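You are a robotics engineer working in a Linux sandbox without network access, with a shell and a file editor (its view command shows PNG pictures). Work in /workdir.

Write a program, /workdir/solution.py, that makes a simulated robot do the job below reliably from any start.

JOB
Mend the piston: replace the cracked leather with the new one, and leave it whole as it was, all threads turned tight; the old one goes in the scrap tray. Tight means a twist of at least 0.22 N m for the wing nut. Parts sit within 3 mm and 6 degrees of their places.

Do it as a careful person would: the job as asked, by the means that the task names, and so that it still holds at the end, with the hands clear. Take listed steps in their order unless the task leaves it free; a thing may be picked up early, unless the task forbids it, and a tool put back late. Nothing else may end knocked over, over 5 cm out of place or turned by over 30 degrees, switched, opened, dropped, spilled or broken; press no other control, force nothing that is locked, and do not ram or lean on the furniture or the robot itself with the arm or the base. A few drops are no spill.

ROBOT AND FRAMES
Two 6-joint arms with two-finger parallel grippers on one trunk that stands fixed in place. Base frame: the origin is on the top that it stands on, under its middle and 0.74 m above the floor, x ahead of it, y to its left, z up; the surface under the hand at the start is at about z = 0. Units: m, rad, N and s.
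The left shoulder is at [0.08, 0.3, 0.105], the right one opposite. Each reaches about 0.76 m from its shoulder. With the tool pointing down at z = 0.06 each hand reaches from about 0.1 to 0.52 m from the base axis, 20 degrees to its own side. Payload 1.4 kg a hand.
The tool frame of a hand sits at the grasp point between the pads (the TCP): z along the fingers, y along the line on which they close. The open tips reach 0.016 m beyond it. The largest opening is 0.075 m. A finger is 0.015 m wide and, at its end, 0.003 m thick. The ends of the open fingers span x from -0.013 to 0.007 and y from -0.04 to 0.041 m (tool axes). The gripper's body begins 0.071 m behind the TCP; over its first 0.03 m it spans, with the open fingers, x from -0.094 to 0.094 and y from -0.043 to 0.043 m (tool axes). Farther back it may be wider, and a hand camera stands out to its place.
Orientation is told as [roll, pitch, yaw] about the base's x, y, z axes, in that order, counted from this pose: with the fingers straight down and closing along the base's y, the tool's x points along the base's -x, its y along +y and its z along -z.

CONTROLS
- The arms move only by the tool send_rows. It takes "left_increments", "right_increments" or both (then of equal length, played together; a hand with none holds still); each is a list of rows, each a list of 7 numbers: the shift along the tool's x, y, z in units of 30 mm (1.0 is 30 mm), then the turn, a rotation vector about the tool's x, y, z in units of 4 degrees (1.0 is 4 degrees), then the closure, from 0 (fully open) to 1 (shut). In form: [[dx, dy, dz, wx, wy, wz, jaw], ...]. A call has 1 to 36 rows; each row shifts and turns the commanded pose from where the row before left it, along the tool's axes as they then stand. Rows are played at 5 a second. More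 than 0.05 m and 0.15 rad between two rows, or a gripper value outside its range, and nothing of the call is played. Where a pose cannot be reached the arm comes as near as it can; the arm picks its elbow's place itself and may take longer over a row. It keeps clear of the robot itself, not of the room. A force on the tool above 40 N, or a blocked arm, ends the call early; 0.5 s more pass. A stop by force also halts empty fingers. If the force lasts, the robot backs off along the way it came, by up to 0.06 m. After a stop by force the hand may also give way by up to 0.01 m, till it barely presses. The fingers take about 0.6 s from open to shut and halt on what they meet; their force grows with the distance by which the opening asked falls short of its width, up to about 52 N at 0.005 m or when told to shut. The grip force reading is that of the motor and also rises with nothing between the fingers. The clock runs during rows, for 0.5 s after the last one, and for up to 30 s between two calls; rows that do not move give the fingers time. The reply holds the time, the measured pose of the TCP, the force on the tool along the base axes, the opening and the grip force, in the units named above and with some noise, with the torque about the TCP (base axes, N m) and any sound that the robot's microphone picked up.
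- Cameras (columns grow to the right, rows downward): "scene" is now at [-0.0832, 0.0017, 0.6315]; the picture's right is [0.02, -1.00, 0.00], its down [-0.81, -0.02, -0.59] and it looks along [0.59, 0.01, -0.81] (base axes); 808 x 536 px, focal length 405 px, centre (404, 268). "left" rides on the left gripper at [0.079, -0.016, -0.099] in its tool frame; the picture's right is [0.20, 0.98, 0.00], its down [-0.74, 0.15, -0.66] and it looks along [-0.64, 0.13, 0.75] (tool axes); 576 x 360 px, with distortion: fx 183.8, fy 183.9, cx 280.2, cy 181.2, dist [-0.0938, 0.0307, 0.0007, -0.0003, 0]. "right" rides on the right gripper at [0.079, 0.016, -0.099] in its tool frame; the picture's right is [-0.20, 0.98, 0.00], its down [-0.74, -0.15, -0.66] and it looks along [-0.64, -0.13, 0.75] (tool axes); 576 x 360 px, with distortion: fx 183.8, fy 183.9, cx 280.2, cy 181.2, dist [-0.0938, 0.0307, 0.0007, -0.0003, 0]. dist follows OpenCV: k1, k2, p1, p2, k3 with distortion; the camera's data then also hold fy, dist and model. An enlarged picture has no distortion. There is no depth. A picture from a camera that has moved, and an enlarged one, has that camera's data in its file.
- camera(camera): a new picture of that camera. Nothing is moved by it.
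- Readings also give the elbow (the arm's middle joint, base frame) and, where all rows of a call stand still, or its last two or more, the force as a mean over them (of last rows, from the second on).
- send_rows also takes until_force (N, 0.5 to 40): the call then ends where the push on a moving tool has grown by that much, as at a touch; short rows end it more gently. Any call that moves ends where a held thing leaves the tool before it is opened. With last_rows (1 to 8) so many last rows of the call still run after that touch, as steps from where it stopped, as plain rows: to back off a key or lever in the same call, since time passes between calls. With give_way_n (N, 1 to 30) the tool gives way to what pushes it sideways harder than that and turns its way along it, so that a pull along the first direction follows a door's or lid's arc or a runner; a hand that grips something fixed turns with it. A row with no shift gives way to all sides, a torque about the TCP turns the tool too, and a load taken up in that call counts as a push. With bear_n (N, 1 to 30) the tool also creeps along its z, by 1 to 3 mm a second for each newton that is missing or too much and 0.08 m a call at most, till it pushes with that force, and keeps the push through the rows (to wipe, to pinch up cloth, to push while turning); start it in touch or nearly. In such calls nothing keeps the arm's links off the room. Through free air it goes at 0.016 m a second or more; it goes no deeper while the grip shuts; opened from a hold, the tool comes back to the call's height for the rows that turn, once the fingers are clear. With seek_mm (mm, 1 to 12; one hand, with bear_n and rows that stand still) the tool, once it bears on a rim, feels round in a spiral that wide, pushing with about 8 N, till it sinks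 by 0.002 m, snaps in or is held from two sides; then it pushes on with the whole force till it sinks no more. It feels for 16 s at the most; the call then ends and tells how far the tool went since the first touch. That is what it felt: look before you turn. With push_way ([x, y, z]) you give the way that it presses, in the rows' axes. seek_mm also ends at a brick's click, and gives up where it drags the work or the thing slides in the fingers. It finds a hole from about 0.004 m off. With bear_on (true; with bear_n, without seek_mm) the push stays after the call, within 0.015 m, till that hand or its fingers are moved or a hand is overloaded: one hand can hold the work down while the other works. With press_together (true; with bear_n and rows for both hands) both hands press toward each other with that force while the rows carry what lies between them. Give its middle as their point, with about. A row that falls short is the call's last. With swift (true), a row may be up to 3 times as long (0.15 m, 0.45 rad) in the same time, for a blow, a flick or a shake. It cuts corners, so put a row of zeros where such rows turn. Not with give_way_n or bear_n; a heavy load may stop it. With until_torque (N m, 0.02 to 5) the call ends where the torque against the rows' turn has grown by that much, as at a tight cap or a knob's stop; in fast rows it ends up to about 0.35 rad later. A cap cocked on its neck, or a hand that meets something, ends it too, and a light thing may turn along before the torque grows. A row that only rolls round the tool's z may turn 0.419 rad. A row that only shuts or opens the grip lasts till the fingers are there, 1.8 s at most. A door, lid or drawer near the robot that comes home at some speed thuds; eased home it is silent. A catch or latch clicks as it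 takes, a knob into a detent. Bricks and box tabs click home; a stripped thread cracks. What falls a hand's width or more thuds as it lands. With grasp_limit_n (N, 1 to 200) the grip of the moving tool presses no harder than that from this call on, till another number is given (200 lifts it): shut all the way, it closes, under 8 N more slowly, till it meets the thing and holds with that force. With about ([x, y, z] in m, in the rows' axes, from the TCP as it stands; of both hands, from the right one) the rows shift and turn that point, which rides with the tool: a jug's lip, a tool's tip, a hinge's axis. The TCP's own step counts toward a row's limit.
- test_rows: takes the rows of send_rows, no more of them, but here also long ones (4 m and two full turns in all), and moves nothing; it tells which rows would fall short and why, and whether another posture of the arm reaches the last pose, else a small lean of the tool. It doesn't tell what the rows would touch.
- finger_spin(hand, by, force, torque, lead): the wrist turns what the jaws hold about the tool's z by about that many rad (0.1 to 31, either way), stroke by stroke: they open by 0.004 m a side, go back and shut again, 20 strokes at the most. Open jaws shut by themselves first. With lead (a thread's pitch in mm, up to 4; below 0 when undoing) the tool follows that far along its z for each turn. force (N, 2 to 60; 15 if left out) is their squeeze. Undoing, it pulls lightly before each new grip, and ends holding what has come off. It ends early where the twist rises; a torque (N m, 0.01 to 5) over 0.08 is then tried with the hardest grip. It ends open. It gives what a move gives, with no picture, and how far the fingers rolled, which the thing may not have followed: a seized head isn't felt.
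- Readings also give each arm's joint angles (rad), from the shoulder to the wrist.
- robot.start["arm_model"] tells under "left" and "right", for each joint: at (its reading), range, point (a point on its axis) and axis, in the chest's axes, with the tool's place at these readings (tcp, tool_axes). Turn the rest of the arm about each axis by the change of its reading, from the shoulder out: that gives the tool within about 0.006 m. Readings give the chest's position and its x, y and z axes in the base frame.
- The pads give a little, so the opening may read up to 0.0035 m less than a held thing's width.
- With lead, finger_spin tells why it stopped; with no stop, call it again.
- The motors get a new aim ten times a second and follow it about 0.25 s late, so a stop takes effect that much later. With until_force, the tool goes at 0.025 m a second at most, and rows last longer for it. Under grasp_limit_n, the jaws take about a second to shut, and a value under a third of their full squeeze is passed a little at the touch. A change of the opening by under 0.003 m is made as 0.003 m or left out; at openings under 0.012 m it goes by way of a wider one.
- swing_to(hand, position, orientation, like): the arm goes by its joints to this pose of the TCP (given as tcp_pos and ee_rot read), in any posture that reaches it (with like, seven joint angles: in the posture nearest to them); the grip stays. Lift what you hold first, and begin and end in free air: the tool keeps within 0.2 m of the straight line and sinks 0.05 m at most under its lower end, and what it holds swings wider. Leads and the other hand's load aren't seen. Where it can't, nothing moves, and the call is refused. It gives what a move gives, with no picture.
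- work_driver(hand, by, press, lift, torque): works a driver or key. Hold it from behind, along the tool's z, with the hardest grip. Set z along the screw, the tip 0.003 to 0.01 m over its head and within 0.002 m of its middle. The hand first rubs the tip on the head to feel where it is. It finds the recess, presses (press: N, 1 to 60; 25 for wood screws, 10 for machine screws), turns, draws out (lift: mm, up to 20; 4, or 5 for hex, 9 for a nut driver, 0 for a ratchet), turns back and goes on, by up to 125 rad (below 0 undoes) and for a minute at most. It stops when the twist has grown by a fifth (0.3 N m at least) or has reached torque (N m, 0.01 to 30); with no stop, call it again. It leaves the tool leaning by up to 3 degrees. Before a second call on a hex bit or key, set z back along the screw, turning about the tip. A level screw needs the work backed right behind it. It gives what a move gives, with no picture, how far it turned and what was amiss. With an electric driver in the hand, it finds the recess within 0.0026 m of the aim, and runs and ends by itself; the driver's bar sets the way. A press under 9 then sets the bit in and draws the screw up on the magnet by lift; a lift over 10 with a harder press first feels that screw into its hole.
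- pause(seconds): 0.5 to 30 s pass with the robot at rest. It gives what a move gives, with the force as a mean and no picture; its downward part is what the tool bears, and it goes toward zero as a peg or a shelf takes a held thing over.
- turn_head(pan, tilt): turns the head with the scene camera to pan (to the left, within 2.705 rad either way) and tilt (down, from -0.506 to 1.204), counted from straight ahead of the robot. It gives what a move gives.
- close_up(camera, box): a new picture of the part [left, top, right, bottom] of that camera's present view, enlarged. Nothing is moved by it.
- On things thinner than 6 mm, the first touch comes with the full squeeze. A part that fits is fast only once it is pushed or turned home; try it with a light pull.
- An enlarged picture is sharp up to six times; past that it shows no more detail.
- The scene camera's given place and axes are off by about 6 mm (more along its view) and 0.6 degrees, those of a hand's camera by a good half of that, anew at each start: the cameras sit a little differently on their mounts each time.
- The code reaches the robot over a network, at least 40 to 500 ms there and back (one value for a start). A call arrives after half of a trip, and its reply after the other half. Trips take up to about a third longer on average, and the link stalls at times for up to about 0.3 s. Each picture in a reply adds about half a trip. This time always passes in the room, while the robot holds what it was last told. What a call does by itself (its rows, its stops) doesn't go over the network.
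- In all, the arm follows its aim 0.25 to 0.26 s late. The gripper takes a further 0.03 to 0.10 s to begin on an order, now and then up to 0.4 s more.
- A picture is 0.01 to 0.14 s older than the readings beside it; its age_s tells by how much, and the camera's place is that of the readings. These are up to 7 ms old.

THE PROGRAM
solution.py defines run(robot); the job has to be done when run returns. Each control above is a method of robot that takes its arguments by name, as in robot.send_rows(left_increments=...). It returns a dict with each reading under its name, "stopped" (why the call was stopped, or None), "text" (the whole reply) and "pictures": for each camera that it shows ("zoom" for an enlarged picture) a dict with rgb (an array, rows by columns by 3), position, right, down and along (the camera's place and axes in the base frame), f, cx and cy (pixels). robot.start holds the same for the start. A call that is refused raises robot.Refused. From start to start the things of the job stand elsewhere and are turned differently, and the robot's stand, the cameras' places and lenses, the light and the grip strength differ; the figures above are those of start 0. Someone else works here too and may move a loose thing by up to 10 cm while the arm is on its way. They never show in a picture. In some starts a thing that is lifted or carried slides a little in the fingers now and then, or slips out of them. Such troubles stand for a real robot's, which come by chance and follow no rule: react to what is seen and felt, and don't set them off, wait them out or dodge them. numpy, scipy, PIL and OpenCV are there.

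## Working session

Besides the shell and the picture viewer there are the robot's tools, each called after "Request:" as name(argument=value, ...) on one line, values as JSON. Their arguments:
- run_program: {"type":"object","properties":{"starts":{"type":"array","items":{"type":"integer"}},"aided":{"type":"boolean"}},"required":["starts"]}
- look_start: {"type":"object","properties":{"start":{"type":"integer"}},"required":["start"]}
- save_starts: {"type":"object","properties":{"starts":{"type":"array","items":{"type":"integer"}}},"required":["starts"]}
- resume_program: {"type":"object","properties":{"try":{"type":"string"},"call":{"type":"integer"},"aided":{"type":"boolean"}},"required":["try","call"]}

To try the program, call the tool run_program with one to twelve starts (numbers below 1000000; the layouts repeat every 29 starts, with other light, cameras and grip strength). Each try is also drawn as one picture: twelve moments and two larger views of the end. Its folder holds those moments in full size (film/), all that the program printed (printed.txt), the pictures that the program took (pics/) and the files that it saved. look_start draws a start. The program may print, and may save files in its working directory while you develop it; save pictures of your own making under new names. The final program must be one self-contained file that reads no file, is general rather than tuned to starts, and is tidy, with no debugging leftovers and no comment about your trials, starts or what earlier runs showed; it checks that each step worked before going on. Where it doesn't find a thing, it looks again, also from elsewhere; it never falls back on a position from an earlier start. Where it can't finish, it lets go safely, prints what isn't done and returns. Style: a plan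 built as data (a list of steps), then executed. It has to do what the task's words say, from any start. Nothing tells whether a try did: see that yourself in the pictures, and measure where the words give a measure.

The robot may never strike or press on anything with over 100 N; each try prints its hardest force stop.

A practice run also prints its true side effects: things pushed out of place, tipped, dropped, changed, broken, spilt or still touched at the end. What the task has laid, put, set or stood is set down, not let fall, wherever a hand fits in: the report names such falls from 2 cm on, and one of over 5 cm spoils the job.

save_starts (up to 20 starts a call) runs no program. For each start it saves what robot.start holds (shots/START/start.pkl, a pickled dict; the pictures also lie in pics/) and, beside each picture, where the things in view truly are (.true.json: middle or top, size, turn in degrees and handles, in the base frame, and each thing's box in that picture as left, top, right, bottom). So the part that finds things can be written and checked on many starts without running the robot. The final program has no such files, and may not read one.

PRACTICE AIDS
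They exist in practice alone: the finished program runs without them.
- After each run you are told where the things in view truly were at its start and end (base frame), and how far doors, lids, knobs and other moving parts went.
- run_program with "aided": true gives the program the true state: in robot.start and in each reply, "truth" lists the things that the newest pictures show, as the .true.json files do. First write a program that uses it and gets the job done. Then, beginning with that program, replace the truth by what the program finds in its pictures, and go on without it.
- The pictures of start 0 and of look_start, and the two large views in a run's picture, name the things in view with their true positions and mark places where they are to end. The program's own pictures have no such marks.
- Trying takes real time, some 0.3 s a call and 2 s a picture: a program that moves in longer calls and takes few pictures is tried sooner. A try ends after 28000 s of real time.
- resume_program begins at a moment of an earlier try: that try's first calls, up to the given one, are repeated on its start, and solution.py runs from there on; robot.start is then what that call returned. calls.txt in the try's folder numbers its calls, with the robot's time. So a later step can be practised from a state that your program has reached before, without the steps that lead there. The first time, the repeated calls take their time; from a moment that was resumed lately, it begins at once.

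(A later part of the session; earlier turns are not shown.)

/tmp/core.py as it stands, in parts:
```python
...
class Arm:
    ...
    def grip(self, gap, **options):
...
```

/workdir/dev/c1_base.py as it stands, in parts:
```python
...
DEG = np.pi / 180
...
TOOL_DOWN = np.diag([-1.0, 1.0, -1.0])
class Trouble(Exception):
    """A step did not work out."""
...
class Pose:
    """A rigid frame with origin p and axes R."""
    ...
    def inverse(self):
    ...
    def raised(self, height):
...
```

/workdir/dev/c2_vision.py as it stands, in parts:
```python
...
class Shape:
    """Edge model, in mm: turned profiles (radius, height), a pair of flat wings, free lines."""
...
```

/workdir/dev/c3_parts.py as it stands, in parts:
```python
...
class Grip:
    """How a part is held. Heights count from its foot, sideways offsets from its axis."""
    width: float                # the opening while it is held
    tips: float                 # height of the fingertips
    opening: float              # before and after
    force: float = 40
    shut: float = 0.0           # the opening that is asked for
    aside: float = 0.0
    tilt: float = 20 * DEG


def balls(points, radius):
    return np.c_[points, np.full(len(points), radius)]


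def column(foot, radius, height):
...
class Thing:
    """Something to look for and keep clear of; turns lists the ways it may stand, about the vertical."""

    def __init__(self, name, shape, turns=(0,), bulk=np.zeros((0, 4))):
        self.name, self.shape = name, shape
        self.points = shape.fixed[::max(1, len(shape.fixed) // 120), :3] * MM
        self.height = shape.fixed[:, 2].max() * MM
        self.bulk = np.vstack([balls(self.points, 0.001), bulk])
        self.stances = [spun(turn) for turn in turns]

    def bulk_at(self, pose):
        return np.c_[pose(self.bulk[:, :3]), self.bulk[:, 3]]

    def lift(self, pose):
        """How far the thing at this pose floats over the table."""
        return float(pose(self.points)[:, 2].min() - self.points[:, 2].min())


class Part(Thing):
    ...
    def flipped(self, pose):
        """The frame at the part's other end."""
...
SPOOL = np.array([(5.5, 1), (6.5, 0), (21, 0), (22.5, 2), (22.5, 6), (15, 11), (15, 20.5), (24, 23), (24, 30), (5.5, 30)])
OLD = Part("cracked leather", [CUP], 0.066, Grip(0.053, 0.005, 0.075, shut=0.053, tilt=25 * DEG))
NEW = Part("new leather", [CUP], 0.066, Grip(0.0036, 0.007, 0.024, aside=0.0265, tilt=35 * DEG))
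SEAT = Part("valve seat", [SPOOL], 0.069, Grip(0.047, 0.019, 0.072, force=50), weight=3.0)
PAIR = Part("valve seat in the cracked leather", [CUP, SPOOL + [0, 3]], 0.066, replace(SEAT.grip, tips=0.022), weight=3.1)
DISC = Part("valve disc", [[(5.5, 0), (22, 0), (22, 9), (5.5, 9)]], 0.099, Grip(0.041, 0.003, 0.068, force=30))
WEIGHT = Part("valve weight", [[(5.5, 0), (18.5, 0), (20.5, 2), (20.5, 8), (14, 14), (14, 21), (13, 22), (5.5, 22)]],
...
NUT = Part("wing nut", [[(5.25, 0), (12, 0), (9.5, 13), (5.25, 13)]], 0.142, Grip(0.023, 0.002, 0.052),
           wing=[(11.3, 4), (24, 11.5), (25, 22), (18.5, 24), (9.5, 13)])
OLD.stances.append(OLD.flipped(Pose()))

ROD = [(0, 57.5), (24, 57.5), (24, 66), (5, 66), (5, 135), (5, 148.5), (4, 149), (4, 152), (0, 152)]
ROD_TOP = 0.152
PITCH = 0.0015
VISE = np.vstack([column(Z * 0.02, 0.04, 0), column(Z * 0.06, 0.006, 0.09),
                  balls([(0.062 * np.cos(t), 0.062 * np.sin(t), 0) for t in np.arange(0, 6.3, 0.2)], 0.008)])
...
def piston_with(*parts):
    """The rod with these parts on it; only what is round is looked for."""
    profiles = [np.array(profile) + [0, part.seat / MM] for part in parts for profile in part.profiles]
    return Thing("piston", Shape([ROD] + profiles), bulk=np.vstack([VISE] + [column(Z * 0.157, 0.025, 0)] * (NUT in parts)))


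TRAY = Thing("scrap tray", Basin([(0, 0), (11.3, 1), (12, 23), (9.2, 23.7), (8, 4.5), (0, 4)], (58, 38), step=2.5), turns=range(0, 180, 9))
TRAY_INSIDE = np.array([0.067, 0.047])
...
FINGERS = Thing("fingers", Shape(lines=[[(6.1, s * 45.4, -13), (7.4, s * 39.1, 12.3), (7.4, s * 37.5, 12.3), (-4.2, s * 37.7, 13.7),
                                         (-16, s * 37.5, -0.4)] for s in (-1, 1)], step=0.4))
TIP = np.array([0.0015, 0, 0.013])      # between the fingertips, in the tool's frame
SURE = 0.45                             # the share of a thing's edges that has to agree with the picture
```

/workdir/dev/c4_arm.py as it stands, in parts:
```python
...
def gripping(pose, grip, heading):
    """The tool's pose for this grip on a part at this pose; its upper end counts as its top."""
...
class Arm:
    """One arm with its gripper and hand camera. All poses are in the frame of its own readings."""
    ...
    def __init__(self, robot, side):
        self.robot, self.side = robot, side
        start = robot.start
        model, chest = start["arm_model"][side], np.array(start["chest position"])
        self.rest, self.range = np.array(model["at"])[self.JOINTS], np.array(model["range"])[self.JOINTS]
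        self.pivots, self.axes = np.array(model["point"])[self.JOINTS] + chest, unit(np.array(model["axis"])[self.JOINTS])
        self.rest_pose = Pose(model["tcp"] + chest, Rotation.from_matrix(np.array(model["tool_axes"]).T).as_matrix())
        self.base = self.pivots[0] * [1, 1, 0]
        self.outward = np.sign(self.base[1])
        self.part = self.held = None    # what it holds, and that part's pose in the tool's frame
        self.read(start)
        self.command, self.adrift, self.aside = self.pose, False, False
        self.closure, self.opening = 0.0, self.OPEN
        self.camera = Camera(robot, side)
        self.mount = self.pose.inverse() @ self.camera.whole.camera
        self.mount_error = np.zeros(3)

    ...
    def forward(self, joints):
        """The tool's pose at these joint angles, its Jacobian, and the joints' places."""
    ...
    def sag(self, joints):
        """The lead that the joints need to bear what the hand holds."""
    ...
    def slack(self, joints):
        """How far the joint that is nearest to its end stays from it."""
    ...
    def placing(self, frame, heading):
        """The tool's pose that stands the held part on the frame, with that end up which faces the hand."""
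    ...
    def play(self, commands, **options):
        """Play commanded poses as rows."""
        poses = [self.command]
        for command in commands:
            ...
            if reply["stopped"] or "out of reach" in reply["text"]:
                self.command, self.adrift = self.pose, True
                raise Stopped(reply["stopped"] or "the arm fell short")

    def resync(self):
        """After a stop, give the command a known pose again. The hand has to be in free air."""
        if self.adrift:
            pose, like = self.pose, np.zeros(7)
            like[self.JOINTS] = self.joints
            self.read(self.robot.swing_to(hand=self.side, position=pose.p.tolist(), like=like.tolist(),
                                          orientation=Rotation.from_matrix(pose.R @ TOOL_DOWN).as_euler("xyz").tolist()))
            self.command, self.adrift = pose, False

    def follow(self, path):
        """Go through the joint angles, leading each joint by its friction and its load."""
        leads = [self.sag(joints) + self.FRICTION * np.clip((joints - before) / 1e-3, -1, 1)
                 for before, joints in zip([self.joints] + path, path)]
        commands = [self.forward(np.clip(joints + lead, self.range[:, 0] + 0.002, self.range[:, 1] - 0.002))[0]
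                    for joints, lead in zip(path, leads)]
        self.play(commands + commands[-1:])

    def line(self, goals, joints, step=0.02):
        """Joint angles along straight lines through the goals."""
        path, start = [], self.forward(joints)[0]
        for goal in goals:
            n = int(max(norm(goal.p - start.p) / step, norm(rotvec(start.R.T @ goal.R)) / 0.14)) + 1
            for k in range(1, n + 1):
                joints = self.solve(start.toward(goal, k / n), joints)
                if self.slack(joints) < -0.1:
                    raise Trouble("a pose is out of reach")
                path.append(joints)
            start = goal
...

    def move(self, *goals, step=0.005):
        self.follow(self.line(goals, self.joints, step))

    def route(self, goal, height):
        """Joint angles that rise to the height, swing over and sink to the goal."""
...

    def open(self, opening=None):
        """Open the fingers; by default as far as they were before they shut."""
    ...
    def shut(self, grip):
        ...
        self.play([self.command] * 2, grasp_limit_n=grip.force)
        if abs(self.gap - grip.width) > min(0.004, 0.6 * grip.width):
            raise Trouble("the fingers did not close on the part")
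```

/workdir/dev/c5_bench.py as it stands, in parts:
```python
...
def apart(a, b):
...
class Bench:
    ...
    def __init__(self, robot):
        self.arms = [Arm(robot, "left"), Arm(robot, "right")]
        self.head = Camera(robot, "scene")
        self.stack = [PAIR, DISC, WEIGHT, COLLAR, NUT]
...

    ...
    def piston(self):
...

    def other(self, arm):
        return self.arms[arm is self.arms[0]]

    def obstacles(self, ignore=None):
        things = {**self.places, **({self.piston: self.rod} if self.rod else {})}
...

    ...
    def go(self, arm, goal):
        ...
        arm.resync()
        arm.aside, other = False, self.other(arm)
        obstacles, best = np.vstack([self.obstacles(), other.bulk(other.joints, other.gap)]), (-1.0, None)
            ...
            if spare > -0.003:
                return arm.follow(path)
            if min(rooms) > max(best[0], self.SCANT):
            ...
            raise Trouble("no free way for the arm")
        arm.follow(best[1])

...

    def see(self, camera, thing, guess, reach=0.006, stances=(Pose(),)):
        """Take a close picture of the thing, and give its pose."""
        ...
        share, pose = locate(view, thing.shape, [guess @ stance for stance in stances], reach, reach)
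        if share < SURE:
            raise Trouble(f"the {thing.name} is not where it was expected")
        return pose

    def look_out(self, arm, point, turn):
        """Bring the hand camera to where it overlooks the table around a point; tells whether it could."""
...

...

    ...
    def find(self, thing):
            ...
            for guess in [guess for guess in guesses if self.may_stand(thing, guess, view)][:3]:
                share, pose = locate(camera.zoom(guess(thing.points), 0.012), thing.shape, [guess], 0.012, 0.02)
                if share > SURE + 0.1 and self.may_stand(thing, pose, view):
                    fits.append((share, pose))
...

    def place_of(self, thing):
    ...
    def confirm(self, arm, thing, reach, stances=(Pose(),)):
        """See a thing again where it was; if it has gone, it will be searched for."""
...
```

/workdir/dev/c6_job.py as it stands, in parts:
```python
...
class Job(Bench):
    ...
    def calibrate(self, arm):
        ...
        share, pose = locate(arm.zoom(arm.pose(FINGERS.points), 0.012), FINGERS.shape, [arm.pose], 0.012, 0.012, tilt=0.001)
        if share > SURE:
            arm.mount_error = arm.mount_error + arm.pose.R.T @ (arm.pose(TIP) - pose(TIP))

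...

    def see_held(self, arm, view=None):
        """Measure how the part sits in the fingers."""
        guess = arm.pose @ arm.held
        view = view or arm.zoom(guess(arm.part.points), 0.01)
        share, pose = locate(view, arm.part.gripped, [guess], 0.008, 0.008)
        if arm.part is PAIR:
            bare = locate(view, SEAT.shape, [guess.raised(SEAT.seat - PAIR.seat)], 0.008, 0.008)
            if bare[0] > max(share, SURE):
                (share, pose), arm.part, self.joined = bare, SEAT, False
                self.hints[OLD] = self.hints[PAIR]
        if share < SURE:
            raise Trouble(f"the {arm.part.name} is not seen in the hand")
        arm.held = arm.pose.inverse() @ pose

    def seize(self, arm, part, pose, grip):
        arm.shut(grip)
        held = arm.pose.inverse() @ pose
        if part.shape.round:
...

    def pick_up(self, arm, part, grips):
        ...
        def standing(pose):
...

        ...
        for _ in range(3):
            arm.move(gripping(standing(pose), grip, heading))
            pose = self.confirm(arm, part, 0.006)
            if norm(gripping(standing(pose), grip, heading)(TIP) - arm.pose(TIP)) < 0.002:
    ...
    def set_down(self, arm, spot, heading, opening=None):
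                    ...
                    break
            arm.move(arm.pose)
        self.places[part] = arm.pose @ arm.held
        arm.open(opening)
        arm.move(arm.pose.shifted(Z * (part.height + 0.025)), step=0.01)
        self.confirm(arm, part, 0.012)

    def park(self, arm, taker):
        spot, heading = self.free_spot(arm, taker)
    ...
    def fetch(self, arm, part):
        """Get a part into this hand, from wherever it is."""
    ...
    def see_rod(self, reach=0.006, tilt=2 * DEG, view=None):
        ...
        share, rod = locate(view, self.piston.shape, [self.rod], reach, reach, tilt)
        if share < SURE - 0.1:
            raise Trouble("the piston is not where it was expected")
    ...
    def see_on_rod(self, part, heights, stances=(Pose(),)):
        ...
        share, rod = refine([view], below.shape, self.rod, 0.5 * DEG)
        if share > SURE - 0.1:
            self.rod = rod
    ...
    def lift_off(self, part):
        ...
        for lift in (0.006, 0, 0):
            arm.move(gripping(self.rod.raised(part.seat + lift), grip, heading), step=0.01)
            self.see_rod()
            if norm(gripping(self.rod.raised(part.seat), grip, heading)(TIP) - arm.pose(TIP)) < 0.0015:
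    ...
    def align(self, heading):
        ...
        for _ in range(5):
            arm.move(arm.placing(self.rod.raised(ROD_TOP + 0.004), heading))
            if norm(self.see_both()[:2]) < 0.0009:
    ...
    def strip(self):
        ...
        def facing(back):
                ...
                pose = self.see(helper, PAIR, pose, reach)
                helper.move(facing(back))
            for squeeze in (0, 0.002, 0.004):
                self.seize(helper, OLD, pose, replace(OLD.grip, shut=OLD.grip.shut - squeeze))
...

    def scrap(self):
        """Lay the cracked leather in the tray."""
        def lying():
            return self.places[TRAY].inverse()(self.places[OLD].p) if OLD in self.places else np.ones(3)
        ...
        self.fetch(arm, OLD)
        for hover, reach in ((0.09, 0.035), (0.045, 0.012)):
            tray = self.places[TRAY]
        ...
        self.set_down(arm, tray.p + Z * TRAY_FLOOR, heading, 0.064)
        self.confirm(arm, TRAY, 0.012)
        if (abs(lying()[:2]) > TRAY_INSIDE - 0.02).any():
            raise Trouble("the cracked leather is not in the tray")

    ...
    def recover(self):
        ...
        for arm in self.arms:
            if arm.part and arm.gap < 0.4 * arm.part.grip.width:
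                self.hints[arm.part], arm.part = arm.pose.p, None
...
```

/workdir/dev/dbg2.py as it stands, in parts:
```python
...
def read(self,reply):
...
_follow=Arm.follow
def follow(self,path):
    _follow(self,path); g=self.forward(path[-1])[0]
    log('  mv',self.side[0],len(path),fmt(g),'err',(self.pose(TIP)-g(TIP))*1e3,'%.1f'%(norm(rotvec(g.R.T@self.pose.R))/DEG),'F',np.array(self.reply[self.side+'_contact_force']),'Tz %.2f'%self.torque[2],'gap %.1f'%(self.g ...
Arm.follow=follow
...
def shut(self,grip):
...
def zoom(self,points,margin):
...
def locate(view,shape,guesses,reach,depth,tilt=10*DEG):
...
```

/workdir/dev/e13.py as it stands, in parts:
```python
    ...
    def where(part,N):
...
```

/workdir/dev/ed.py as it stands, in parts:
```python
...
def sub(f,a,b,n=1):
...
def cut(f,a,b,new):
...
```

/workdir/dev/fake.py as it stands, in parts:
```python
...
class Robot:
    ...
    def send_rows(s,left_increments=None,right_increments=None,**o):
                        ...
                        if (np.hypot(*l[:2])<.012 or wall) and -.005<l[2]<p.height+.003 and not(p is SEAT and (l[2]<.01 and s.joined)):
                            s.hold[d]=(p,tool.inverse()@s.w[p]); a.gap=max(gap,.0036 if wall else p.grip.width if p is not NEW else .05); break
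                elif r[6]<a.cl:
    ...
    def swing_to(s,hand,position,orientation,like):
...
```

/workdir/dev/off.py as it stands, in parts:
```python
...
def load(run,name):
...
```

```bash
cd /workdir/dev && mkdir -p bak/b && cp c*.py bak/b/ && cat > e.py <<'EOF'
from ed import *
# --- parts
cut('c3_parts.py','    width: float ','\n\ndef balls','''    width: float                # the opening while it is held
    tips: float                 # height of the fingertips
    opening: float              # before and after
    force: float = 40
    give: float = 0.004         # how far the opening may be from the width
    shut: float = 0.0           # the opening that is asked for
    aside: float = 0.0
    tilt: float = 20 * DEG
''')
sub('c3_parts.py','''turns lists the ways it may stand, about the vertical."""

    def __init__(self, name, shape, turns=(0,), bulk=np.zeros((0, 4))):
        self.name, self.shape = name, shape
''','''turns lists the ways it may stand, about the vertical."""

    def __init__(self, name, shape, turns=(0,), bulk=np.zeros((0, 4))):
        self.name, self.shape = name, shape
        self.sure = 0.45    # the share of its edges that has to agree with a picture
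''')
sub('c3_parts.py',"Grip(0.053, 0.005, 0.075, shut=0.053, tilt=25 * DEG))","Grip(0.033, 0.005, 0.075, force=8, give=0.025, tilt=25 * DEG))")
sub('c3_parts.py',"Grip(0.0036, 0.007, 0.024, aside","Grip(0.0036, 0.007, 0.024, give=0.002, aside")
sub('c3_parts.py',"Grip(0.041, 0.003, 0.068, force=30)","Grip(0.041, 0.0045, 0.068, force=30)")
sub('c3_parts.py',"OLD.stances.append(OLD.flipped(Pose()))\n","OLD.stances.append(OLD.flipped(Pose()))\nOLD.sure = 0.3\nPULL = replace(OLD.grip, width=0.052, give=0.006, shut=0.05, force=15)     # on the leather, not on the seat in it\n")
sub('c3_parts.py',"SURE = 0.45                             # the share of a thing's edges that has to agree with the picture\n","")
# --- arm
sub('c4_arm.py',"        self.part = self.held = None ","        self.other = None\n        self.part = self.held = None ")
sub('c4_arm.py',"        self.closure, self.opening = 0.0, self.OPEN\n","        self.bias, self.friction, self.way = np.zeros(6), self.FRICTION, np.zeros(6)\n        self.closure, self.opening = 0.0, self.OPEN\n")
sub('c4_arm.py',"""                self.command, self.adrift = self.pose, True
""","""                self.other.read(reply)
                for arm in (self, self.other):
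                    arm.command, arm.adrift = arm.pose, True
""")
cut('c4_arm.py','    def resync','    def line','''    def resync(self):
        """After a stop, give the command a known pose again. The hand has to be in free air."""
        if self.adrift:
            pose, like = self.pose, np.zeros(7)
            like[self.JOINTS] = self.joints
            with suppress(self.robot.Refused):
                self.read(self.robot.swing_to(hand=self.side, position=pose.p.tolist(), like=like.tolist(),
                                              orientation=Rotation.from_matrix(pose.R @ TOOL_DOWN).as_euler("xyz").tolist()))
                self.command, self.adrift = pose, False

    def follow(self, path, free=False):
        """Go through the joint angles, leading each joint by its friction and its load.

        If the hand is free, touching nothing, the error that is left corrects these leads."""
        commands, last = [], self.joints
        for joints in path:
            moving = abs(joints - last) > 7e-4
            self.way, last = np.where(moving, np.sign(joints - last), self.way), np.where(moving, joints, last)
            aim = joints + self.sag(joints) + self.bias + self.friction * self.way
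            commands.append(self.forward(np.clip(aim, self.range[:, 0] + 0.002, self.range[:, 1] - 0.002))[0])
        self.play(commands + commands[-1:])
        if free:
            error = np.clip(np.nan_to_num(path[-1] - self.joints), -0.012, 0.012)
            self.bias = np.clip(self.bias + 0.5 * error, -0.025, 0.025)
            self.friction = np.clip(self.friction + 0.3 * error * self.way, 0.3 * self.FRICTION, 2 * self.FRICTION)

''')
cut('c4_arm.py','    def move(','    def route','''    def move(self, *goals, step=0.005, free=False):
        self.follow(self.line(goals, self.joints, step), free)

    def relax(self):
        """Stop pressing on whatever the hand touches."""
        self.way = np.zeros(6)
        self.move(self.pose)

''')
sub('c4_arm.py',"min(0.004, 0.6 * grip.width)","grip.give")
# --- bench
sub('c5_bench.py','''        self.arms = [Arm(robot, "left"), Arm(robot, "right")]
''','''        self.arms = left, right = Arm(robot, "left"), Arm(robot, "right")
        left.other, right.other = right, left
''')
cut('c5_bench.py','    def other(','    def obstacles','')
sub('c5_bench.py',"self.other(arm)","arm.other",0)
sub('c6_job.py',"self.other(arm)","arm.other",0)
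sub('c5_bench.py',"return arm.follow(path)","return arm.follow(path, free=True)")
sub('c5_bench.py',"arm.follow(best[1])","arm.follow(best[1], free=True)")
cut('c5_bench.py','    def see(self','    def look_out','''    def see(self, arm, thing, guess, reach=0.006, stances=(Pose(),)):
        """Take a close picture of the thing, and give its pose."""
        view = arm.zoom(guess(thing.points), reach + 0.05 * (thing is TRAY))
        view.covers = [(arm.part.shape, arm.pose @ arm.held)] if arm.part else []
        share, pose = locate(view, thing.shape, [guess @ stance for stance in stances], reach, reach)
        if share < thing.sure:
            raise Trouble(f"the {thing.name} is not where it was expected")
        return pose

''')
sub('c5_bench.py',"camera.zoom(guess(thing.points), 0.012)","camera.zoom(guess(thing.points), 0.012 + 0.05 * (thing is TRAY))")
sub('c5_bench.py',"share > SURE + 0.1 and","share > thing.sure + 0.12 and")
# --- job
sub('c6_job.py',"if share > SURE:\n            arm.mount_error","if share > FINGERS.sure:\n            arm.mount_error")
cut('c6_job.py','    def see_held','    def seize','''    def see_held(self, arm, view=None):
        """Measure how the part sits in the fingers; the cracked leather is squashed out of its shape there."""
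        if arm.part is OLD:
            return
        guess = arm.pose @ arm.held
        view = view or arm.zoom(guess(arm.part.points), 0.01)
        share, pose = locate(view, arm.part.shape, [guess], 0.008, 0.008)
        if arm.part is PAIR:
            bare = locate(view, SEAT.shape, [guess.raised(SEAT.seat - PAIR.seat)], 0.008, 0.008)
            if bare[0] > max(share + 0.12, SEAT.sure):
                (share, pose), arm.part, self.joined = bare, SEAT, False
                self.hints[OLD] = self.hints[PAIR]
        if share < arm.part.sure:
            raise Trouble(f"the {arm.part.name} is not seen in the hand")
        arm.held = arm.pose.inverse() @ pose

''')
sub('c6_job.py',"""            arm.move(gripping(standing(pose), grip, heading))
""","""            arm.move(gripping(standing(pose), grip, heading), free=True)
""")
sub('c6_job.py',"""                    break
            arm.move(arm.pose)
""","""                    break
            arm.relax()
""")
sub('c6_job.py',"""        arm.move(arm.pose)
        arm.open()
""","""        arm.relax()
        arm.open()
""")
sub('c6_job.py',"self.confirm(arm, part, 0.012)\n\n    def park","self.confirm(arm, part, 0.015)\n\n    def park")
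sub('c6_job.py',"if share < SURE - 0.1:","if share < self.piston.sure:")
sub('c6_job.py',"if share > SURE - 0.1:","if share > below.sure:")
sub('c6_job.py',"        if share < SURE:\n","        if share < part.sure:\n")
sub('c6_job.py',"grip, heading), step=0.01)\n            self.see_rod()","grip, heading), step=0.01, free=True)\n            self.see_rod()")
sub('c6_job.py',"arm.move(arm.placing(self.rod.raised(ROD_TOP + 0.004), heading))","arm.move(arm.placing(self.rod.raised(ROD_TOP + 0.004), heading), free=True)")
cut('c6_job.py','                helper.move(facing(back))\n            for squeeze','    def scrap','''                helper.move(facing(back), free=True)
            for squeeze in (0, 0.002, 0.003):
                self.seize(helper, OLD, pose, replace(PULL, shut=PULL.shut - squeeze))
                for back in (0.006, 0.014, 0.024):
                    with suppress(Stopped):
                        helper.move(facing(back), step=0.002)
                self.see_held(holder)
                if not self.joined:
                    self.hints[OLD] = pose.p
                    return helper.shut(OLD.grip)
                helper.open()
                pose = self.see(helper, PAIR, pose, 0.008)
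                helper.move(facing(0))
            raise Trouble("the cracked leather does not come off the seat")
        finally:
            helper.move(facing(0.07), step=0.01)

''')
cut('c6_job.py','        def lying():','        for hover, reach in ((0.09','''        def in_tray():
            return (abs(self.place_of(TRAY).inverse()(self.place_of(OLD).p)[:2]) < TRAY_INSIDE - 0.01).all()

        if all(arm.part is not OLD for arm in self.arms) and in_tray():
            return
        arm = min(self.arms, key=lambda each: apart(each.base, self.place_of(TRAY).p))
        self.fetch(arm, OLD)
''')
sub('c6_job.py',"""        self.confirm(arm, TRAY, 0.012)
        if (abs(lying()[:2]) > TRAY_INSIDE - 0.02).any():
""","""        self.confirm(arm, TRAY, 0.012)
        if not in_tray():
""")
sub('c6_job.py',"arm.gap < 0.4 * arm.part.grip.width","arm.gap < min(0.4 * arm.part.grip.width, 0.006)")
sub('c3_parts.py','''    return Thing("piston", Shape([ROD] + profiles), bulk=np.vstack([VISE] + [column(Z * 0.157, 0.025, 0)] * (NUT in parts)))
''','''    return Thing("piston", Shape([ROD] + profiles), bulk=np.vstack([VISE] + [column(Z * 0.157, 0.025, 0)] * (NUT in parts)), sure=0.35)
''')
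sub('c3_parts.py',"bulk=np.zeros((0, 4))):\n        self.name, self.shape = name, shape\n        self.sure = 0.45 ","bulk=np.zeros((0, 4)), sure=0.45):\n        self.name, self.shape = name, shape\n        self.sure = sure ")
sub('dbg2.py',"def follow(self,path):\n    _follow(self,path);","def follow(self,path,free=False):\n    _follow(self,path,free);")
sub('dbg2.py',"'sl %.2f'%min(self.slack(j) for j in path[::3]))","'sl %.2f'%min(self.slack(j) for j in path[::3]),*(['B',(self.bias*1e3).round().astype(int),(self.friction*1e3).round().astype(int)] if free else []))")
sub('fake.py',"a.gap=max(gap,.0036 if wall else p.grip.width if p is not NEW else .05); break","a.gap=max(gap,.0036 if wall else p.grip.width if p is not NEW else .05); break")
EOF
python3 e.py && grep -n SURE c*.py; ./b.sh dbg2.py && (python3 fake.py "[0,5,17]" & python3 fake.py "[2,26,21]"; wait)
```

```text
0 OK t 1024 calls 508 pics 151 cpu 10 (0.023, 'piston', 'set the valve weight aside') [] []
2 OK t 1022 calls 508 pics 151 cpu 10 (0.024, 'piston', 'pull the cracked leather off the valve seat') [] []
26 OK t 1019 calls 497 pics 151 cpu 11 (0.022, 'piston', 'set the valve disc aside') [] []
5 OK t 1093 calls 526 pics 156 cpu 16 (0.019, 'piston', 'put the cracked leather in the scrap tray') [] []
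21 OK t 1021 calls 508 pics 151 cpu 12 (0.023, 'piston', 'set the valve weight aside') [] []
17 OK t 1022 calls 496 pics 151 cpu 10 (0.022, 'piston', 'set the valve seat aside') [] []
```

Request:
run_program(starts=[30,32,35,41,46,47,50,55])

```text
start 30: the program ran to its end; ended at 364 s after 154 calls; force stops 0; side effects: none; picture: runs/027_start30/film.png
truly, at the start (base frame, m): new leather middle [0.393, 0.1, 0.008], turned 24.0 degrees; brass valve seat middle [0.29, 0.15, 0.084], turned -90.0 degrees; red valve disc middle [0.29, 0.15, 0.104], turned -90.0 degrees; iron valve weight middle [0.29, 0.15, 0.119], turned -90.0 degrees; steel collar middle [0.29, 0.15, 0.136], turned -90.0 degrees; wing nut middle [0.29, 0.15, 0.154], turned -90.0 degrees; cracked leather middle [0.29, 0.15, 0.073], turned -90.0 degrees; scrap top [0.37, -0.1, 0.004], turned -90.0 degrees; piston leaflet middle [0.56, 0.275, 0.133], turned -89.0 degrees; scrap tray middle [0.37, -0.1, 0.012], turned -90.0 degrees; seedling pot middle [0.65, -0.44, 0.043], turned 0.0 degrees
truly, at the end (base frame, m): new leather middle [0.393, 0.1, 0.008], turned 24.0 degrees; brass valve seat middle [0.29, 0.15, 0.085], turned -90.0 degrees; red valve disc middle [0.29, 0.15, 0.104], turned -90.0 degrees; iron valve weight middle [0.29, 0.15, 0.12], turned -90.0 degrees; steel collar middle [0.29, 0.15, 0.137], turned -90.0 degrees; wing nut middle [0.328, 0.203, 0.009], turned -95.0 degrees; cracked leather middle [0.29, 0.15, 0.074], turned -90.0 degrees; scrap top [0.37, -0.1, 0.004], turned -90.0 degrees; piston leaflet middle [0.56, 0.275, 0.133], turned -89.0 degrees; scrap tray middle [0.37, -0.1, 0.012], turned -90.0 degrees; seedling pot middle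 [0.65, -0.44, 0.043], turned 0.0 degrees
While trying to unscrew the wing nut and set it aside: the fingers did not close on the part.
While trying to unscrew the wing nut and set it aside: the wing nut is not seen on the rod.
While trying to unscrew the wing nut and set it aside: the wing nut is not seen on the rod.
While trying to unscrew the wing nut and set it aside: the wing nut is not seen on the rod.
While trying to unscrew the wing nut and set it aside: the wing nut is not seen on the rod.
While trying to unscrew the wing nut and set it aside: the wing nut is not seen on the rod.
Not done: unscrew the wing nut and set it aside; set the collar aside; set the valve weight aside; set the valve disc aside; pull the cracked leather off the valve seat; set the valve seat aside; put the cracked leather in the scrap tray; fit the new leather; fit the valve seat; fit the valve disc; fit the valve weight; fit the collar; start the wing nut on its thread; turn the wing nut tight; take the hands clear.

start 32: the program ran to its end; ended at 1500 s after 636 calls; force stops 0; side effects: none; picture: runs/027_start32/film.png
truly, at the start (base frame, m): new leather middle [0.155, 0.144, 0.008], turned 155.0 degrees; brass valve seat middle [0.29, 0.15, 0.084], turned -90.0 degrees; red valve disc middle [0.29, 0.15, 0.104], turned -90.0 degrees; iron valve weight middle [0.29, 0.15, 0.119], turned -90.0 degrees; steel collar middle [0.29, 0.15, 0.136], turned -90.0 degrees; wing nut middle [0.29, 0.15, 0.154], turned -90.0 degrees; cracked leather middle [0.29, 0.15, 0.073], turned -90.0 degrees; scrap top [0.293, -0.107, 0.004], turned 172.0 degrees; piston leaflet middle [0.564, 0.289, 0.133], turned -83.0 degrees; scrap tray middle [0.293, -0.107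, 0.012], turned 172.0 degrees; seedling pot middle [0.65, -0.44, 0.043], turned 0.0 degrees
truly, at the end (base frame, m): new leather middle [0.155, 0.144, 0.008], turned 155.0 degrees; brass valve seat middle [0.399, 0.026, 0.015], turned -96.0 degrees; red valve disc middle [0.356, 0.336, 0.005], turned -49.0 degrees; iron valve weight middle [0.244, 0.393, 0.011], turned -27.0 degrees; steel collar middle [0.182, 0.051, 0.006], turned 4.0 degrees; wing nut middle [0.258, 0.298, 0.012], turned 167.0 degrees; cracked leather middle [0.291, -0.105, 0.012], turned 127.0 degrees; scrap top [0.293, -0.107, 0.004], turned 172.0 degrees; piston leaflet middle [0.564, 0.289, 0.133], turned -83.0 degrees; scrap tray middle [0.293, -0.107, 0.012], turned 172.0 degrees; seedling pot middle [0.65, -0.44, 0.043], turned 0.0 degrees
While trying to unscrew the wing nut and set it aside: the wing nut does not come off.
While trying to unscrew the wing nut and set it aside: the wing nut does not come off.
While trying to unscrew the wing nut and set it aside: stopped in row 16 (left hand): the held thing left the tool; the commanded pose is now the measured one.
While trying to fit the new leather: the arm fell short.
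While trying to fit the new leather: the arm fell short.
While trying to fit the new leather: the arm fell short.
While trying to fit the new leather: the arm fell short.
While trying to fit the new leather: the arm fell short.
While trying to fit the new leather: the arm fell short.
Not done: fit the new leather; fit the valve seat; fit the valve disc; fit the valve weight; fit the collar; start the wing nut on its thread; turn the wing nut tight; take the hands clear.

start 35: the program ran to its end; ended at 621 s after 299 calls; force stops 0; side effects: none; picture: runs/027_start35/film.png
truly, at the start (base frame, m): new leather middle [0.141, 0.081, 0.008], turned -128.0 degrees; brass valve seat middle [0.29, 0.15, 0.084], turned -90.0 degrees; red valve disc middle [0.29, 0.15, 0.104], turned -90.0 degrees; iron valve weight middle [0.29, 0.15, 0.119], turned -90.0 degrees; wing nut middle [0.29, 0.15, 0.154], turned -90.0 degrees; cracked leather middle [0.29, 0.15, 0.073], turned -90.0 degrees; scrap top [0.283, -0.094, 0.004], turned -90.0 degrees; piston leaflet middle [0.594, 0.235, 0.133], turned -90.0 degrees; scrap tray middle [0.283, -0.094, 0.012], turned -90.0 degrees; seedling pot middle [0.65, -0.44, 0.043], turned 0.0 degrees
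truly, at the end (base frame, m): new leather middle [0.141, 0.081, 0.008], turned -128.0 degrees; brass valve seat middle [0.38, 0.356, 0.015], turned -44.0 degrees; red valve disc middle [0.4, 0.035, 0.005], turned -81.0 degrees; iron valve weight middle [0.26, 0.375, 0.011], turned -32.0 degrees; steel collar middle [0.385, 0.262, 0.006], turned -64.0 degrees; wing nut middle [0.267, 0.284, 0.012], turned 171.0 degrees; cracked leather middle [0.293, -0.109, 0.012], turned -29.0 degrees; scrap top [0.279, -0.075, 0.004], turned -91.0 degrees; scrap tray middle [0.279, -0.075, 0.012], turned -91.0 degrees; piston leaflet middle [0.594, 0.235, 0.133], turned -90.0 degrees; seedling pot middle [0.65, -0.44, 0.043], turned 0.0 degrees
While trying to put the cracked leather in the scrap tray: the scrap tray is not where it was expected.
While trying to fit the new leather: the arm fell short.
While trying to fit the new leather: the arm fell short.
While trying to fit the new leather: the arm fell short.
While trying to fit the new leather: the arm fell short.
While trying to fit the new leather: the arm fell short.
While trying to fit the new leather: the arm fell short.
Not done: fit the new leather; fit the valve seat; fit the valve disc; fit the valve weight; fit the collar; start the wing nut on its thread; turn the wing nut tight; take the hands clear.

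start 41: the program ran to its end; ended at 464 s after 167 calls; force stops 0; side effects: none; picture: runs/027_start41/film.png
truly, at the start (base frame, m): new leather middle [0.148, 0.178, 0.008], turned -135.0 degrees; brass valve seat middle [0.29, 0.15, 0.084], turned -90.0 degrees; red valve disc middle [0.29, 0.15, 0.104], turned -90.0 degrees; iron valve weight middle [0.29, 0.15, 0.119], turned -90.0 degrees; steel collar middle [0.29, 0.15, 0.136], turned -90.0 degrees; wing nut middle [0.29, 0.15, 0.154], turned -90.0 degrees; cracked leather middle [0.29, 0.15, 0.073], turned -90.0 degrees; scrap top [0.37, -0.1, 0.004], turned -90.0 degrees; piston leaflet middle [0.575, 0.16, 0.133], turned -92.0 degrees; scrap tray middle [0.37, -0.1, 0.012], turned -90.0 degrees; seedling pot middle [0.65, -0.44, 0.043], turned 0.0 degrees
truly, at the end (base frame, m): new leather middle [0.148, 0.178, 0.008], turned -135.0 degrees; brass valve seat middle [0.29, 0.15, 0.085], turned -90.0 degrees; red valve disc middle [0.29, 0.15, 0.104], turned -90.0 degrees; iron valve weight middle [0.29, 0.15, 0.12], turned -90.0 degrees; steel collar middle [0.29, 0.15, 0.137], turned -90.0 degrees; wing nut middle [0.35, 0.08, 0.008], turned 166.0 degrees; cracked leather middle [0.29, 0.15, 0.074], turned -90.0 degrees; scrap top [0.37, -0.1, 0.004], turned -90.0 degrees; scrap tray middle [0.37, -0.1, 0.012], turned -90.0 degrees; piston leaflet middle [0.575, 0.16, 0.133], turned -92.0 degrees; seedling pot middle [0.65, -0.44, 0.043], turned 0.0 degrees
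While trying to unscrew the wing nut and set it aside: the wing nut is not seen on the rod.
While trying to unscrew the wing nut and set it aside: the wing nut is not seen on the rod.
While trying to unscrew the wing nut and set it aside: the wing nut is not seen on the rod.
While trying to unscrew the wing nut and set it aside: the wing nut is not seen on the rod.
While trying to unscrew the wing nut and set it aside: the wing nut is not seen on the rod.
While trying to unscrew the wing nut and set it aside: the wing nut is not seen on the rod.
Not done: unscrew the wing nut and set it aside; set the collar aside; set the valve weight aside; set the valve disc aside; pull the cracked leather off the valve seat; set the valve seat aside; put the cracked leather in the scrap tray; fit the new leather; fit the valve seat; fit the valve disc; fit the valve weight; fit the collar; start the wing nut on its thread; turn the wing nut tight; take the hands clear.

start 46: the program ran to its end; ended at 892 s after 451 calls; force stops 0; side effects: none; picture: runs/027_start46/film.png
truly, at the start (base frame, m): new leather middle [0.309, 0.077, 0.008], turned 80.0 degrees; brass valve seat middle [0.19, 0.15, 0.084], turned -90.0 degrees; red valve disc middle [0.19, 0.15, 0.104], turned -90.0 degrees; iron valve weight middle [0.19, 0.15, 0.119], turned -90.0 degrees; steel collar middle [0.19, 0.15, 0.136], turned -90.0 degrees; wing nut middle [0.19, 0.15, 0.154], turned -90.0 degrees; cracked leather middle [0.19, 0.15, 0.073], turned -90.0 degrees; scrap top [0.27, -0.1, 0.004], turned -90.0 degrees; piston leaflet middle [0.509, 0.223, 0.133], turned -87.0 degrees; seedling pot middle [0.55, -0.44, 0.043], turned 0.0 degrees; scrap tray middle [0.27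, -0.1, 0.012], turned -90.0 degrees
truly, at the end (base frame, m): 
While trying to fit the valve disc: the valve disc is stuck on the rod.
While trying to fit the valve disc: the valve disc is stuck on the rod.
While trying to fit the valve disc: the valve disc is stuck on the rod.
While trying to fit the valve disc: the valve disc is stuck on the rod.
While trying to fit the valve disc: the valve disc did not go onto the rod.
While trying to fit the valve disc: the valve disc is stuck on the rod.
Not done: fit the valve disc; fit the valve weight; fit the collar; start the wing nut on its thread; turn the wing nut tight; take the hands clear.

start 47: the program ran to its end; ended at 589 s after 309 calls; force stops 0; side effects: none; picture: runs/027_start47/film.png
truly, at the start (base frame, m): new leather middle [0.102, 0.046, 0.008], turned -42.0 degrees; brass valve seat middle [0.29, 0.15, 0.084], turned -90.0 degrees; red valve disc middle [0.29, 0.15, 0.104], turned -90.0 degrees; iron valve weight middle [0.29, 0.15, 0.119], turned -90.0 degrees; steel collar middle [0.29, 0.15, 0.136], turned -90.0 degrees; wing nut middle [0.29, 0.15, 0.154], turned -90.0 degrees; cracked leather middle [0.29, 0.15, 0.073], turned -90.0 degrees; scrap top [0.37, -0.1, 0.004], turned -90.0 degrees; piston leaflet middle [0.497, 0.32, 0.133], turned -100.0 degrees; scrap tray middle [0.37, -0.1, 0.012], turned -90.0 degrees; seedling pot middle [0.65, -0.44, 0.043], turned 0.0 degrees
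truly, at the end (base frame, m): 
While trying to fit the new leather: the arm fell short.
While trying to fit the new leather: the arm fell short.
While trying to fit the new leather: the arm fell short.
While trying to fit the new leather: the arm fell short.
While trying to fit the new leather: the arm fell short.
While trying to fit the new leather: the arm fell short.
Not done: fit the new leather; fit the valve seat; fit the valve disc; fit the valve weight; fit the collar; start the wing nut on its thread; turn the wing nut tight; take the hands clear.

start 50: the program ran to its end; ended at 771 s after 447 calls; force stops 0; side effects: none; picture: runs/027_start50/film.png
truly, at the start (base frame, m): new leather middle [0.337, 0.26, 0.008], turned -95.0 degrees; brass valve seat middle [0.29, 0.15, 0.084], turned -90.0 degrees; red valve disc middle [0.29, 0.15, 0.104], turned -90.0 degrees; iron valve weight middle [0.29, 0.15, 0.119], turned -90.0 degrees; steel collar middle [0.29, 0.15, 0.136], turned -90.0 degrees; wing nut middle [0.29, 0.15, 0.154], turned -90.0 degrees; cracked leather middle [0.29, 0.15, 0.073], turned -90.0 degrees; scrap top [0.37, -0.1, 0.004], turned -90.0 degrees; piston leaflet middle [0.526, 0.266, 0.133], turned -94.0 degrees; scrap tray middle [0.37, -0.1, 0.012], turned -90.0 degrees; seedling pot middle [0.65, -0.44, 0.043], turned 0.0 degrees
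truly, at the end (base frame, m): new leather middle [0.291, 0.15, 0.074], turned -48.0 degrees; brass valve seat middle [0.29, 0.15, 0.085], turned -85.0 degrees; red valve disc middle [0.289, 0.15, 0.104], turned -67.0 degrees; iron valve weight middle [0.29, 0.149, 0.12], turned -92.0 degrees; steel collar middle [0.291, 0.15, 0.137], turned -90.0 degrees; wing nut middle [0.282, 0.204, 0.02], turned -128.0 degrees; cracked leather middle [0.374, -0.137, 0.012], turned -64.0 degrees; scrap top [0.37, -0.1, 0.004], turned -90.0 degrees; piston leaflet middle [0.526, 0.266, 0.133], turned -94.0 degrees; scrap tray middle [0.37, -0.1, 0.012], turned -90.0 degrees; seedling pot middle [0.65, -0.44, 0.043], turned 0.0 degrees
While trying to unscrew the wing nut and set it aside: stopped in row 7 (left hand): the held thing left the tool; the commanded pose is now the measured one.
While trying to unscrew the wing nut and set it aside: the wing nut is out of reach.
While trying to put the cracked leather in the scrap tray: the cracked leather is not where it was expected.
While trying to fit the valve seat: stopped in row 7 (left hand): the held thing left the tool; the commanded pose is now the measured one.
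While trying to fit the valve seat: the valve seat is not seen in the hand.
While trying to fit the valve disc: the valve disc is not where it was expected.
While trying to fit the valve disc: the valve disc did not go onto the rod.
While trying to start the wing nut on its thread: the wing nut is out of reach.
While trying to start the wing nut on its thread: the wing nut is out of reach.
While trying to start the wing nut on its thread: the wing nut is out of reach.
While trying to start the wing nut on its thread: the wing nut is out of reach.
While trying to start the wing nut on its thread: the wing nut is out of reach.
While trying to start the wing nut on its thread: the wing nut is out of reach.
Not done: start the wing nut on its thread; turn the wing nut tight; take the hands clear.

start 55: the program ran to its end; ended at 782 s after 427 calls; force stops 0; side effects: none; picture: runs/027_start55/film.png
truly, at the start (base frame, m): new leather middle [0.116, -0.086, 0.008], turned 56.0 degrees; brass valve seat middle [0.24, 0.15, 0.084], turned -90.0 degrees; red valve disc middle [0.24, 0.15, 0.104], turned -90.0 degrees; iron valve weight middle [0.24, 0.15, 0.119], turned -90.0 degrees; steel collar middle [0.24, 0.15, 0.136], turned -90.0 degrees; wing nut middle [0.24, 0.15, 0.154], turned -90.0 degrees; cracked leather middle [0.24, 0.15, 0.073], turned -90.0 degrees; scrap top [0.32, -0.1, 0.004], turned -90.0 degrees; piston leaflet middle [0.533, 0.179, 0.133], turned -83.0 degrees; scrap tray middle [0.32, -0.1, 0.012], turned -90.0 degrees; seedling pot middle [0.6, -0.44, 0.043], turned 0.0 degrees
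truly, at the end (base frame, m): 
While trying to fit the valve disc: the valve disc is stuck on the rod.
While trying to fit the valve disc: the valve disc is stuck on the rod.
While trying to fit the valve disc: the valve disc is stuck on the rod.
While trying to fit the valve disc: the valve disc is stuck on the rod.
While trying to fit the valve disc: the valve disc is stuck on the rod.
While trying to fit the valve disc: the valve disc is stuck on the rod.
Not done: fit the valve disc; fit the valve weight; fit the collar; start the wing nut on its thread; turn the wing nut tight; take the hands clear.
```

```bash
cd /workdir/runs && for s in 30 41; do echo == $s; n=$(grep -n '!!!' 027_start$s/log.txt | head -1 | cut -d: -f1); sed -n "$((n-36)),$((n+6))p" 027_start$s/log.txt | cut -c1-150 | sed 's/^ *//;s/ B \[.*//'; done
```

```text
== 30
see 030 rod7 0.74 at [290.1 149.5 156.4] d [2.7 2.1 0.4] ax [-0.4 -0.2]
see 030 nut 0.85 at [290.2 149.1 154.6] d [-0.1 -0.4 -0.8] ax [0.2 0.7]
< comes_free None
> grasp_nut 1.571 -1.571 0.1493 t=250/321
mv l 24 P[287 148 165] err [ 0.4 -0.  -2.4] 0.5 F [ 1.4 -0.5  0.7] Tz 0.03 gap 75.0 sl 0.07
see 031 rod7 0.72 at [287.4 147.2 155.7] d [-2.9 -2.2 -0.7] ax [0.3 0.2]
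see 031 nut 0.88 at [287.6 147.3 154.1] d [0.2 0.2 1. ] ax [-0.6  0.2]
mv l 1 P[287 148 166] err [-1.1  0.4 -1.3] 0.3 F [ 0.1  0.1 -0.5] Tz 0.05 gap 75.0 sl 0.08
shut gap 23.0 38.0
< grasp_nut (-1.593,0.1502)
mv l 24 P[290 149 168] err [-0.7 -0.7 -1.5] 0.4 F [ 1.4 -1.   2.9] Tz -0.01 gap 23.0 sl 0.06
> comes_free t=267/337
mv l 3 P[290 148 173] err [-0.3  0.3 -4.2] 0.4 F [-2.6  0.2 -1.4] Tz -0.01 gap 23.0 sl 0.07
see 032 rod7 0.75 at [290.4 148.8 156.4] d [3.  1.5 0.6] ax [-0.3 -0.2]
see 032 nut 0.82 at [290.5 149.4 157.3] d [0.4 0.5 1.8] ax [ 1.1 -0.5]
< comes_free None
> grasp_nut 1.571 -1.571 0.1502 t=270/344
mv l 24 P[287 148 166] err [ 0.1  0.4 -3.2] 0.6 F [ 1.1 -1.2  1.2] Tz 0.03 gap 75.0 sl 0.06
see 033 rod7 0.72 at [287.5 147.2 156.2] d [-2.9 -1.5 -0.3] ax [0.3 0.3]
see 033 nut 0.84 at [287.5 146.9 154.8] d [ 0.  -0.2  0.4] ax [-0.7  0.1]
mv l 1 P[287 148 167] err [-1.5  0.8 -2.6] 0.6 F [-0.1  0.7 -1.2] Tz 0.01 gap 75.0 sl 0.08
shut gap 22.8 36.8
< grasp_nut (-1.584,0.1507)
mv l 24 P[290 149 168] err [-0.9 -0.6 -2.6] 0.7 F [ 1.3 -2.8  2.1] Tz -0.04 gap 22.8 sl 0.06
> comes_free t=286/359
mv l 3 P[289 148 173] err [-0.9 -0.2 -4.3] 0.8 F [-1.5  0.8 -2.5] Tz -0.01 gap 22.8 sl 0.07
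see 034 rod7 0.74 at [290.3 149.1 156.2] d [2.9 1.9 0.1] ax [-0.3 -0.3]
see 034 nut 0.82 at [290.3 149.8 157.8] d [0.3 0.6 2.6] ax [ 1.2 -0.3]
< comes_free None
> grasp_nut 1.571 -1.571 0.1507 t=290/365
mv l 24 P[287 148 167] err [ 0.2 -0.2 -2.9] 0.4 F [ 2.3 -1.3  1.1] Tz 0.02 gap 75.0 sl 0.06
see 035 rod7 0.72 at [287.6 147.1 156.1] d [-2.8 -1.9 -0.3] ax [0.2 0.3]
see 035 nut 0.87 at [289.  150.4 155.8] d [1.5 3.2 1. ] ax [-0.8  2.9]
mv l 1 P[287 148 168] err [-1.9  1.1 -2.8] 0.4 F [ 2.  -1.5  1.1] Tz 0.03 gap 75.0 sl 0.07
TEXT heard: thud
shut gap 9.4 33.8
!!! While trying to unscrew the wing nut and set it aside: the fingers did not close on the part.
> recover t=302/375
mv l 4 P[285 149 193] err [-0.3  0.4 -2.9] 0.4 F [ 0.5 -0.2 -0.9] Tz 0.01 gap 74.6 sl 0.04
> set_aside wing nut t=305/377
> lift_off wing nut t=305/377
> unscrew t=305/377
> surround_nut 0.142 -1.571 t=305/377
== 41
> comes_free t=254/317
mv l 3 P[291 150 172] err [ 0.1  1.  -7. ] 1.4 F [-3.3  0.  -3.3] Tz 0.03 gap 22.7 sl 0.09
see 028 rod7 0.76 at [288.2 146.8 156.4] d [1.3 7.7 2.1] ax [-0.7  0.6]
see 028 nut 0.86 at [288.2 146.9 153. ] d [ 0.1  0.2 -2.4] ax [ 0.1 -0. ]
< comes_free None
> grasp_nut 1.571 -1.571 0.1485 t=258/324
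mv l 24 P[287 139 163] err [ 0.9 -3.4 -5. ] 0.5 F [ 1.7 -0.9  0.8] Tz 0.04 gap 74.6 sl 0.07
see 029 rod7 0.72 at [286.6 138.8 154.6] d [-1.7 -8.  -1.8] ax [ 0.7 -0.6]
see 029 nut 0.88 at [286.8 138.8 151.9] d [0.3 0.  0.7] ax [-0.5  0.1]
mv l 1 P[286 139 164] err [ 1.3 -0.8 -1.4] 0.2 F [ 0.  -0.1 -1.4] Tz 0.06 gap 74.6 sl 0.09
shut gap 22.9 36.6
< grasp_nut (-1.593,0.1493)
mv l 24 P[288 147 166] err [ 4.   2.9 -0.8] 1.6 F [0.6 1.3 3.8] Tz -0.05 gap 22.7 sl 0.07
> comes_free t=276/341
mv l 3 P[292 150 172] err [ 0.1  0.6 -6.9] 1.0 F [-2.6  1.3 -2.5] Tz 0.04 gap 22.7 sl 0.09
see 030 rod7 0.73 at [288.4 146.7 156.4] d [1.7 7.9 2.1] ax [-0.4  0.5]
see 030 nut 0.87 at [288.1 146.8 154. ] d [-0.2  0.3 -1.4] ax [-0.3  0.3]
< comes_free None
> grasp_nut 1.571 -1.571 0.1493 t=280/346
mv l 24 P[287 139 164] err [ 2.2 -4.7 -4. ] 0.4 F [ 1.1 -0.8  1.3] Tz 0.03 gap 74.9 sl 0.07
see 031 rod7 0.72 at [286.6 138.9 154.7] d [-1.6 -7.9 -1.7] ax [ 0.7 -0.6]
see 031 nut 0.86 at [286.8 138.8 152.6] d [ 0.2 -0.   0.6] ax [-0.5  0.3]
mv l 1 P[286 139 165] err [ 0.8 -1.8 -1.7] 0.3 F [-0.9  0.7 -2.2] Tz 0.05 gap 74.9 sl 0.09
shut gap 22.9 36.2
< grasp_nut (-1.611,0.15)
mv l 24 P[288 147 167] err [ 4.3  3.1 -0.3] 1.2 F [1.1 0.9 5.3] Tz -0.04 gap 22.6 sl 0.07
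> comes_free t=297/363
mv l 3 P[292 151 174] err [ 2.6 -0.4 -3.6] 0.5 F [-1.7  0.1 -2.2] Tz 0.01 gap 22.6 sl 0.08
see 032 rod7 0.75 at [288.1 146.4 155.8] d [1.5 7.5 1.4] ax [-0.7  0.5]
see 032 nut 0.86 at [290.1 145.2 157.9] d [ 1.1 -2.2  3. ] ax [ 0.8 -0.3]
< comes_free None
TEXT heard: thud
> grasp_nut 1.571 -1.571 0.15 t=302/369
mv l 24 P[287 139 165] err [ 1.5 -4.  -5. ] 0.5 F [ 0.2 -1.1 -0.8] Tz 0.04 gap 75.0 sl 0.07
see 033 rod7 0.73 at [286.6 138.8 154.3] d [-1.5 -7.6 -1.9] ax [ 0.8 -0.6]
see 033 nut 0.22 at [275.6 124.1 133.7] d [-11.  -14.1 -19. ] ax [ 0.1 -0.9]
!!! While trying to unscrew the wing nut and set it aside: the wing nut is not seen on the rod.
> recover t=308/376
mv l 5 P[288 137 193] err [ 0.8 -4.6 -2.7] 0.6 F [-0.9  0.2 -1.5] Tz -0.04 gap 75.0 sl 0.05
> set_aside wing nut t=311/378
> lift_off wing nut t=311/378
> unscrew t=311/378
> surround_nut 0.142 -1.571 t=311/378
```

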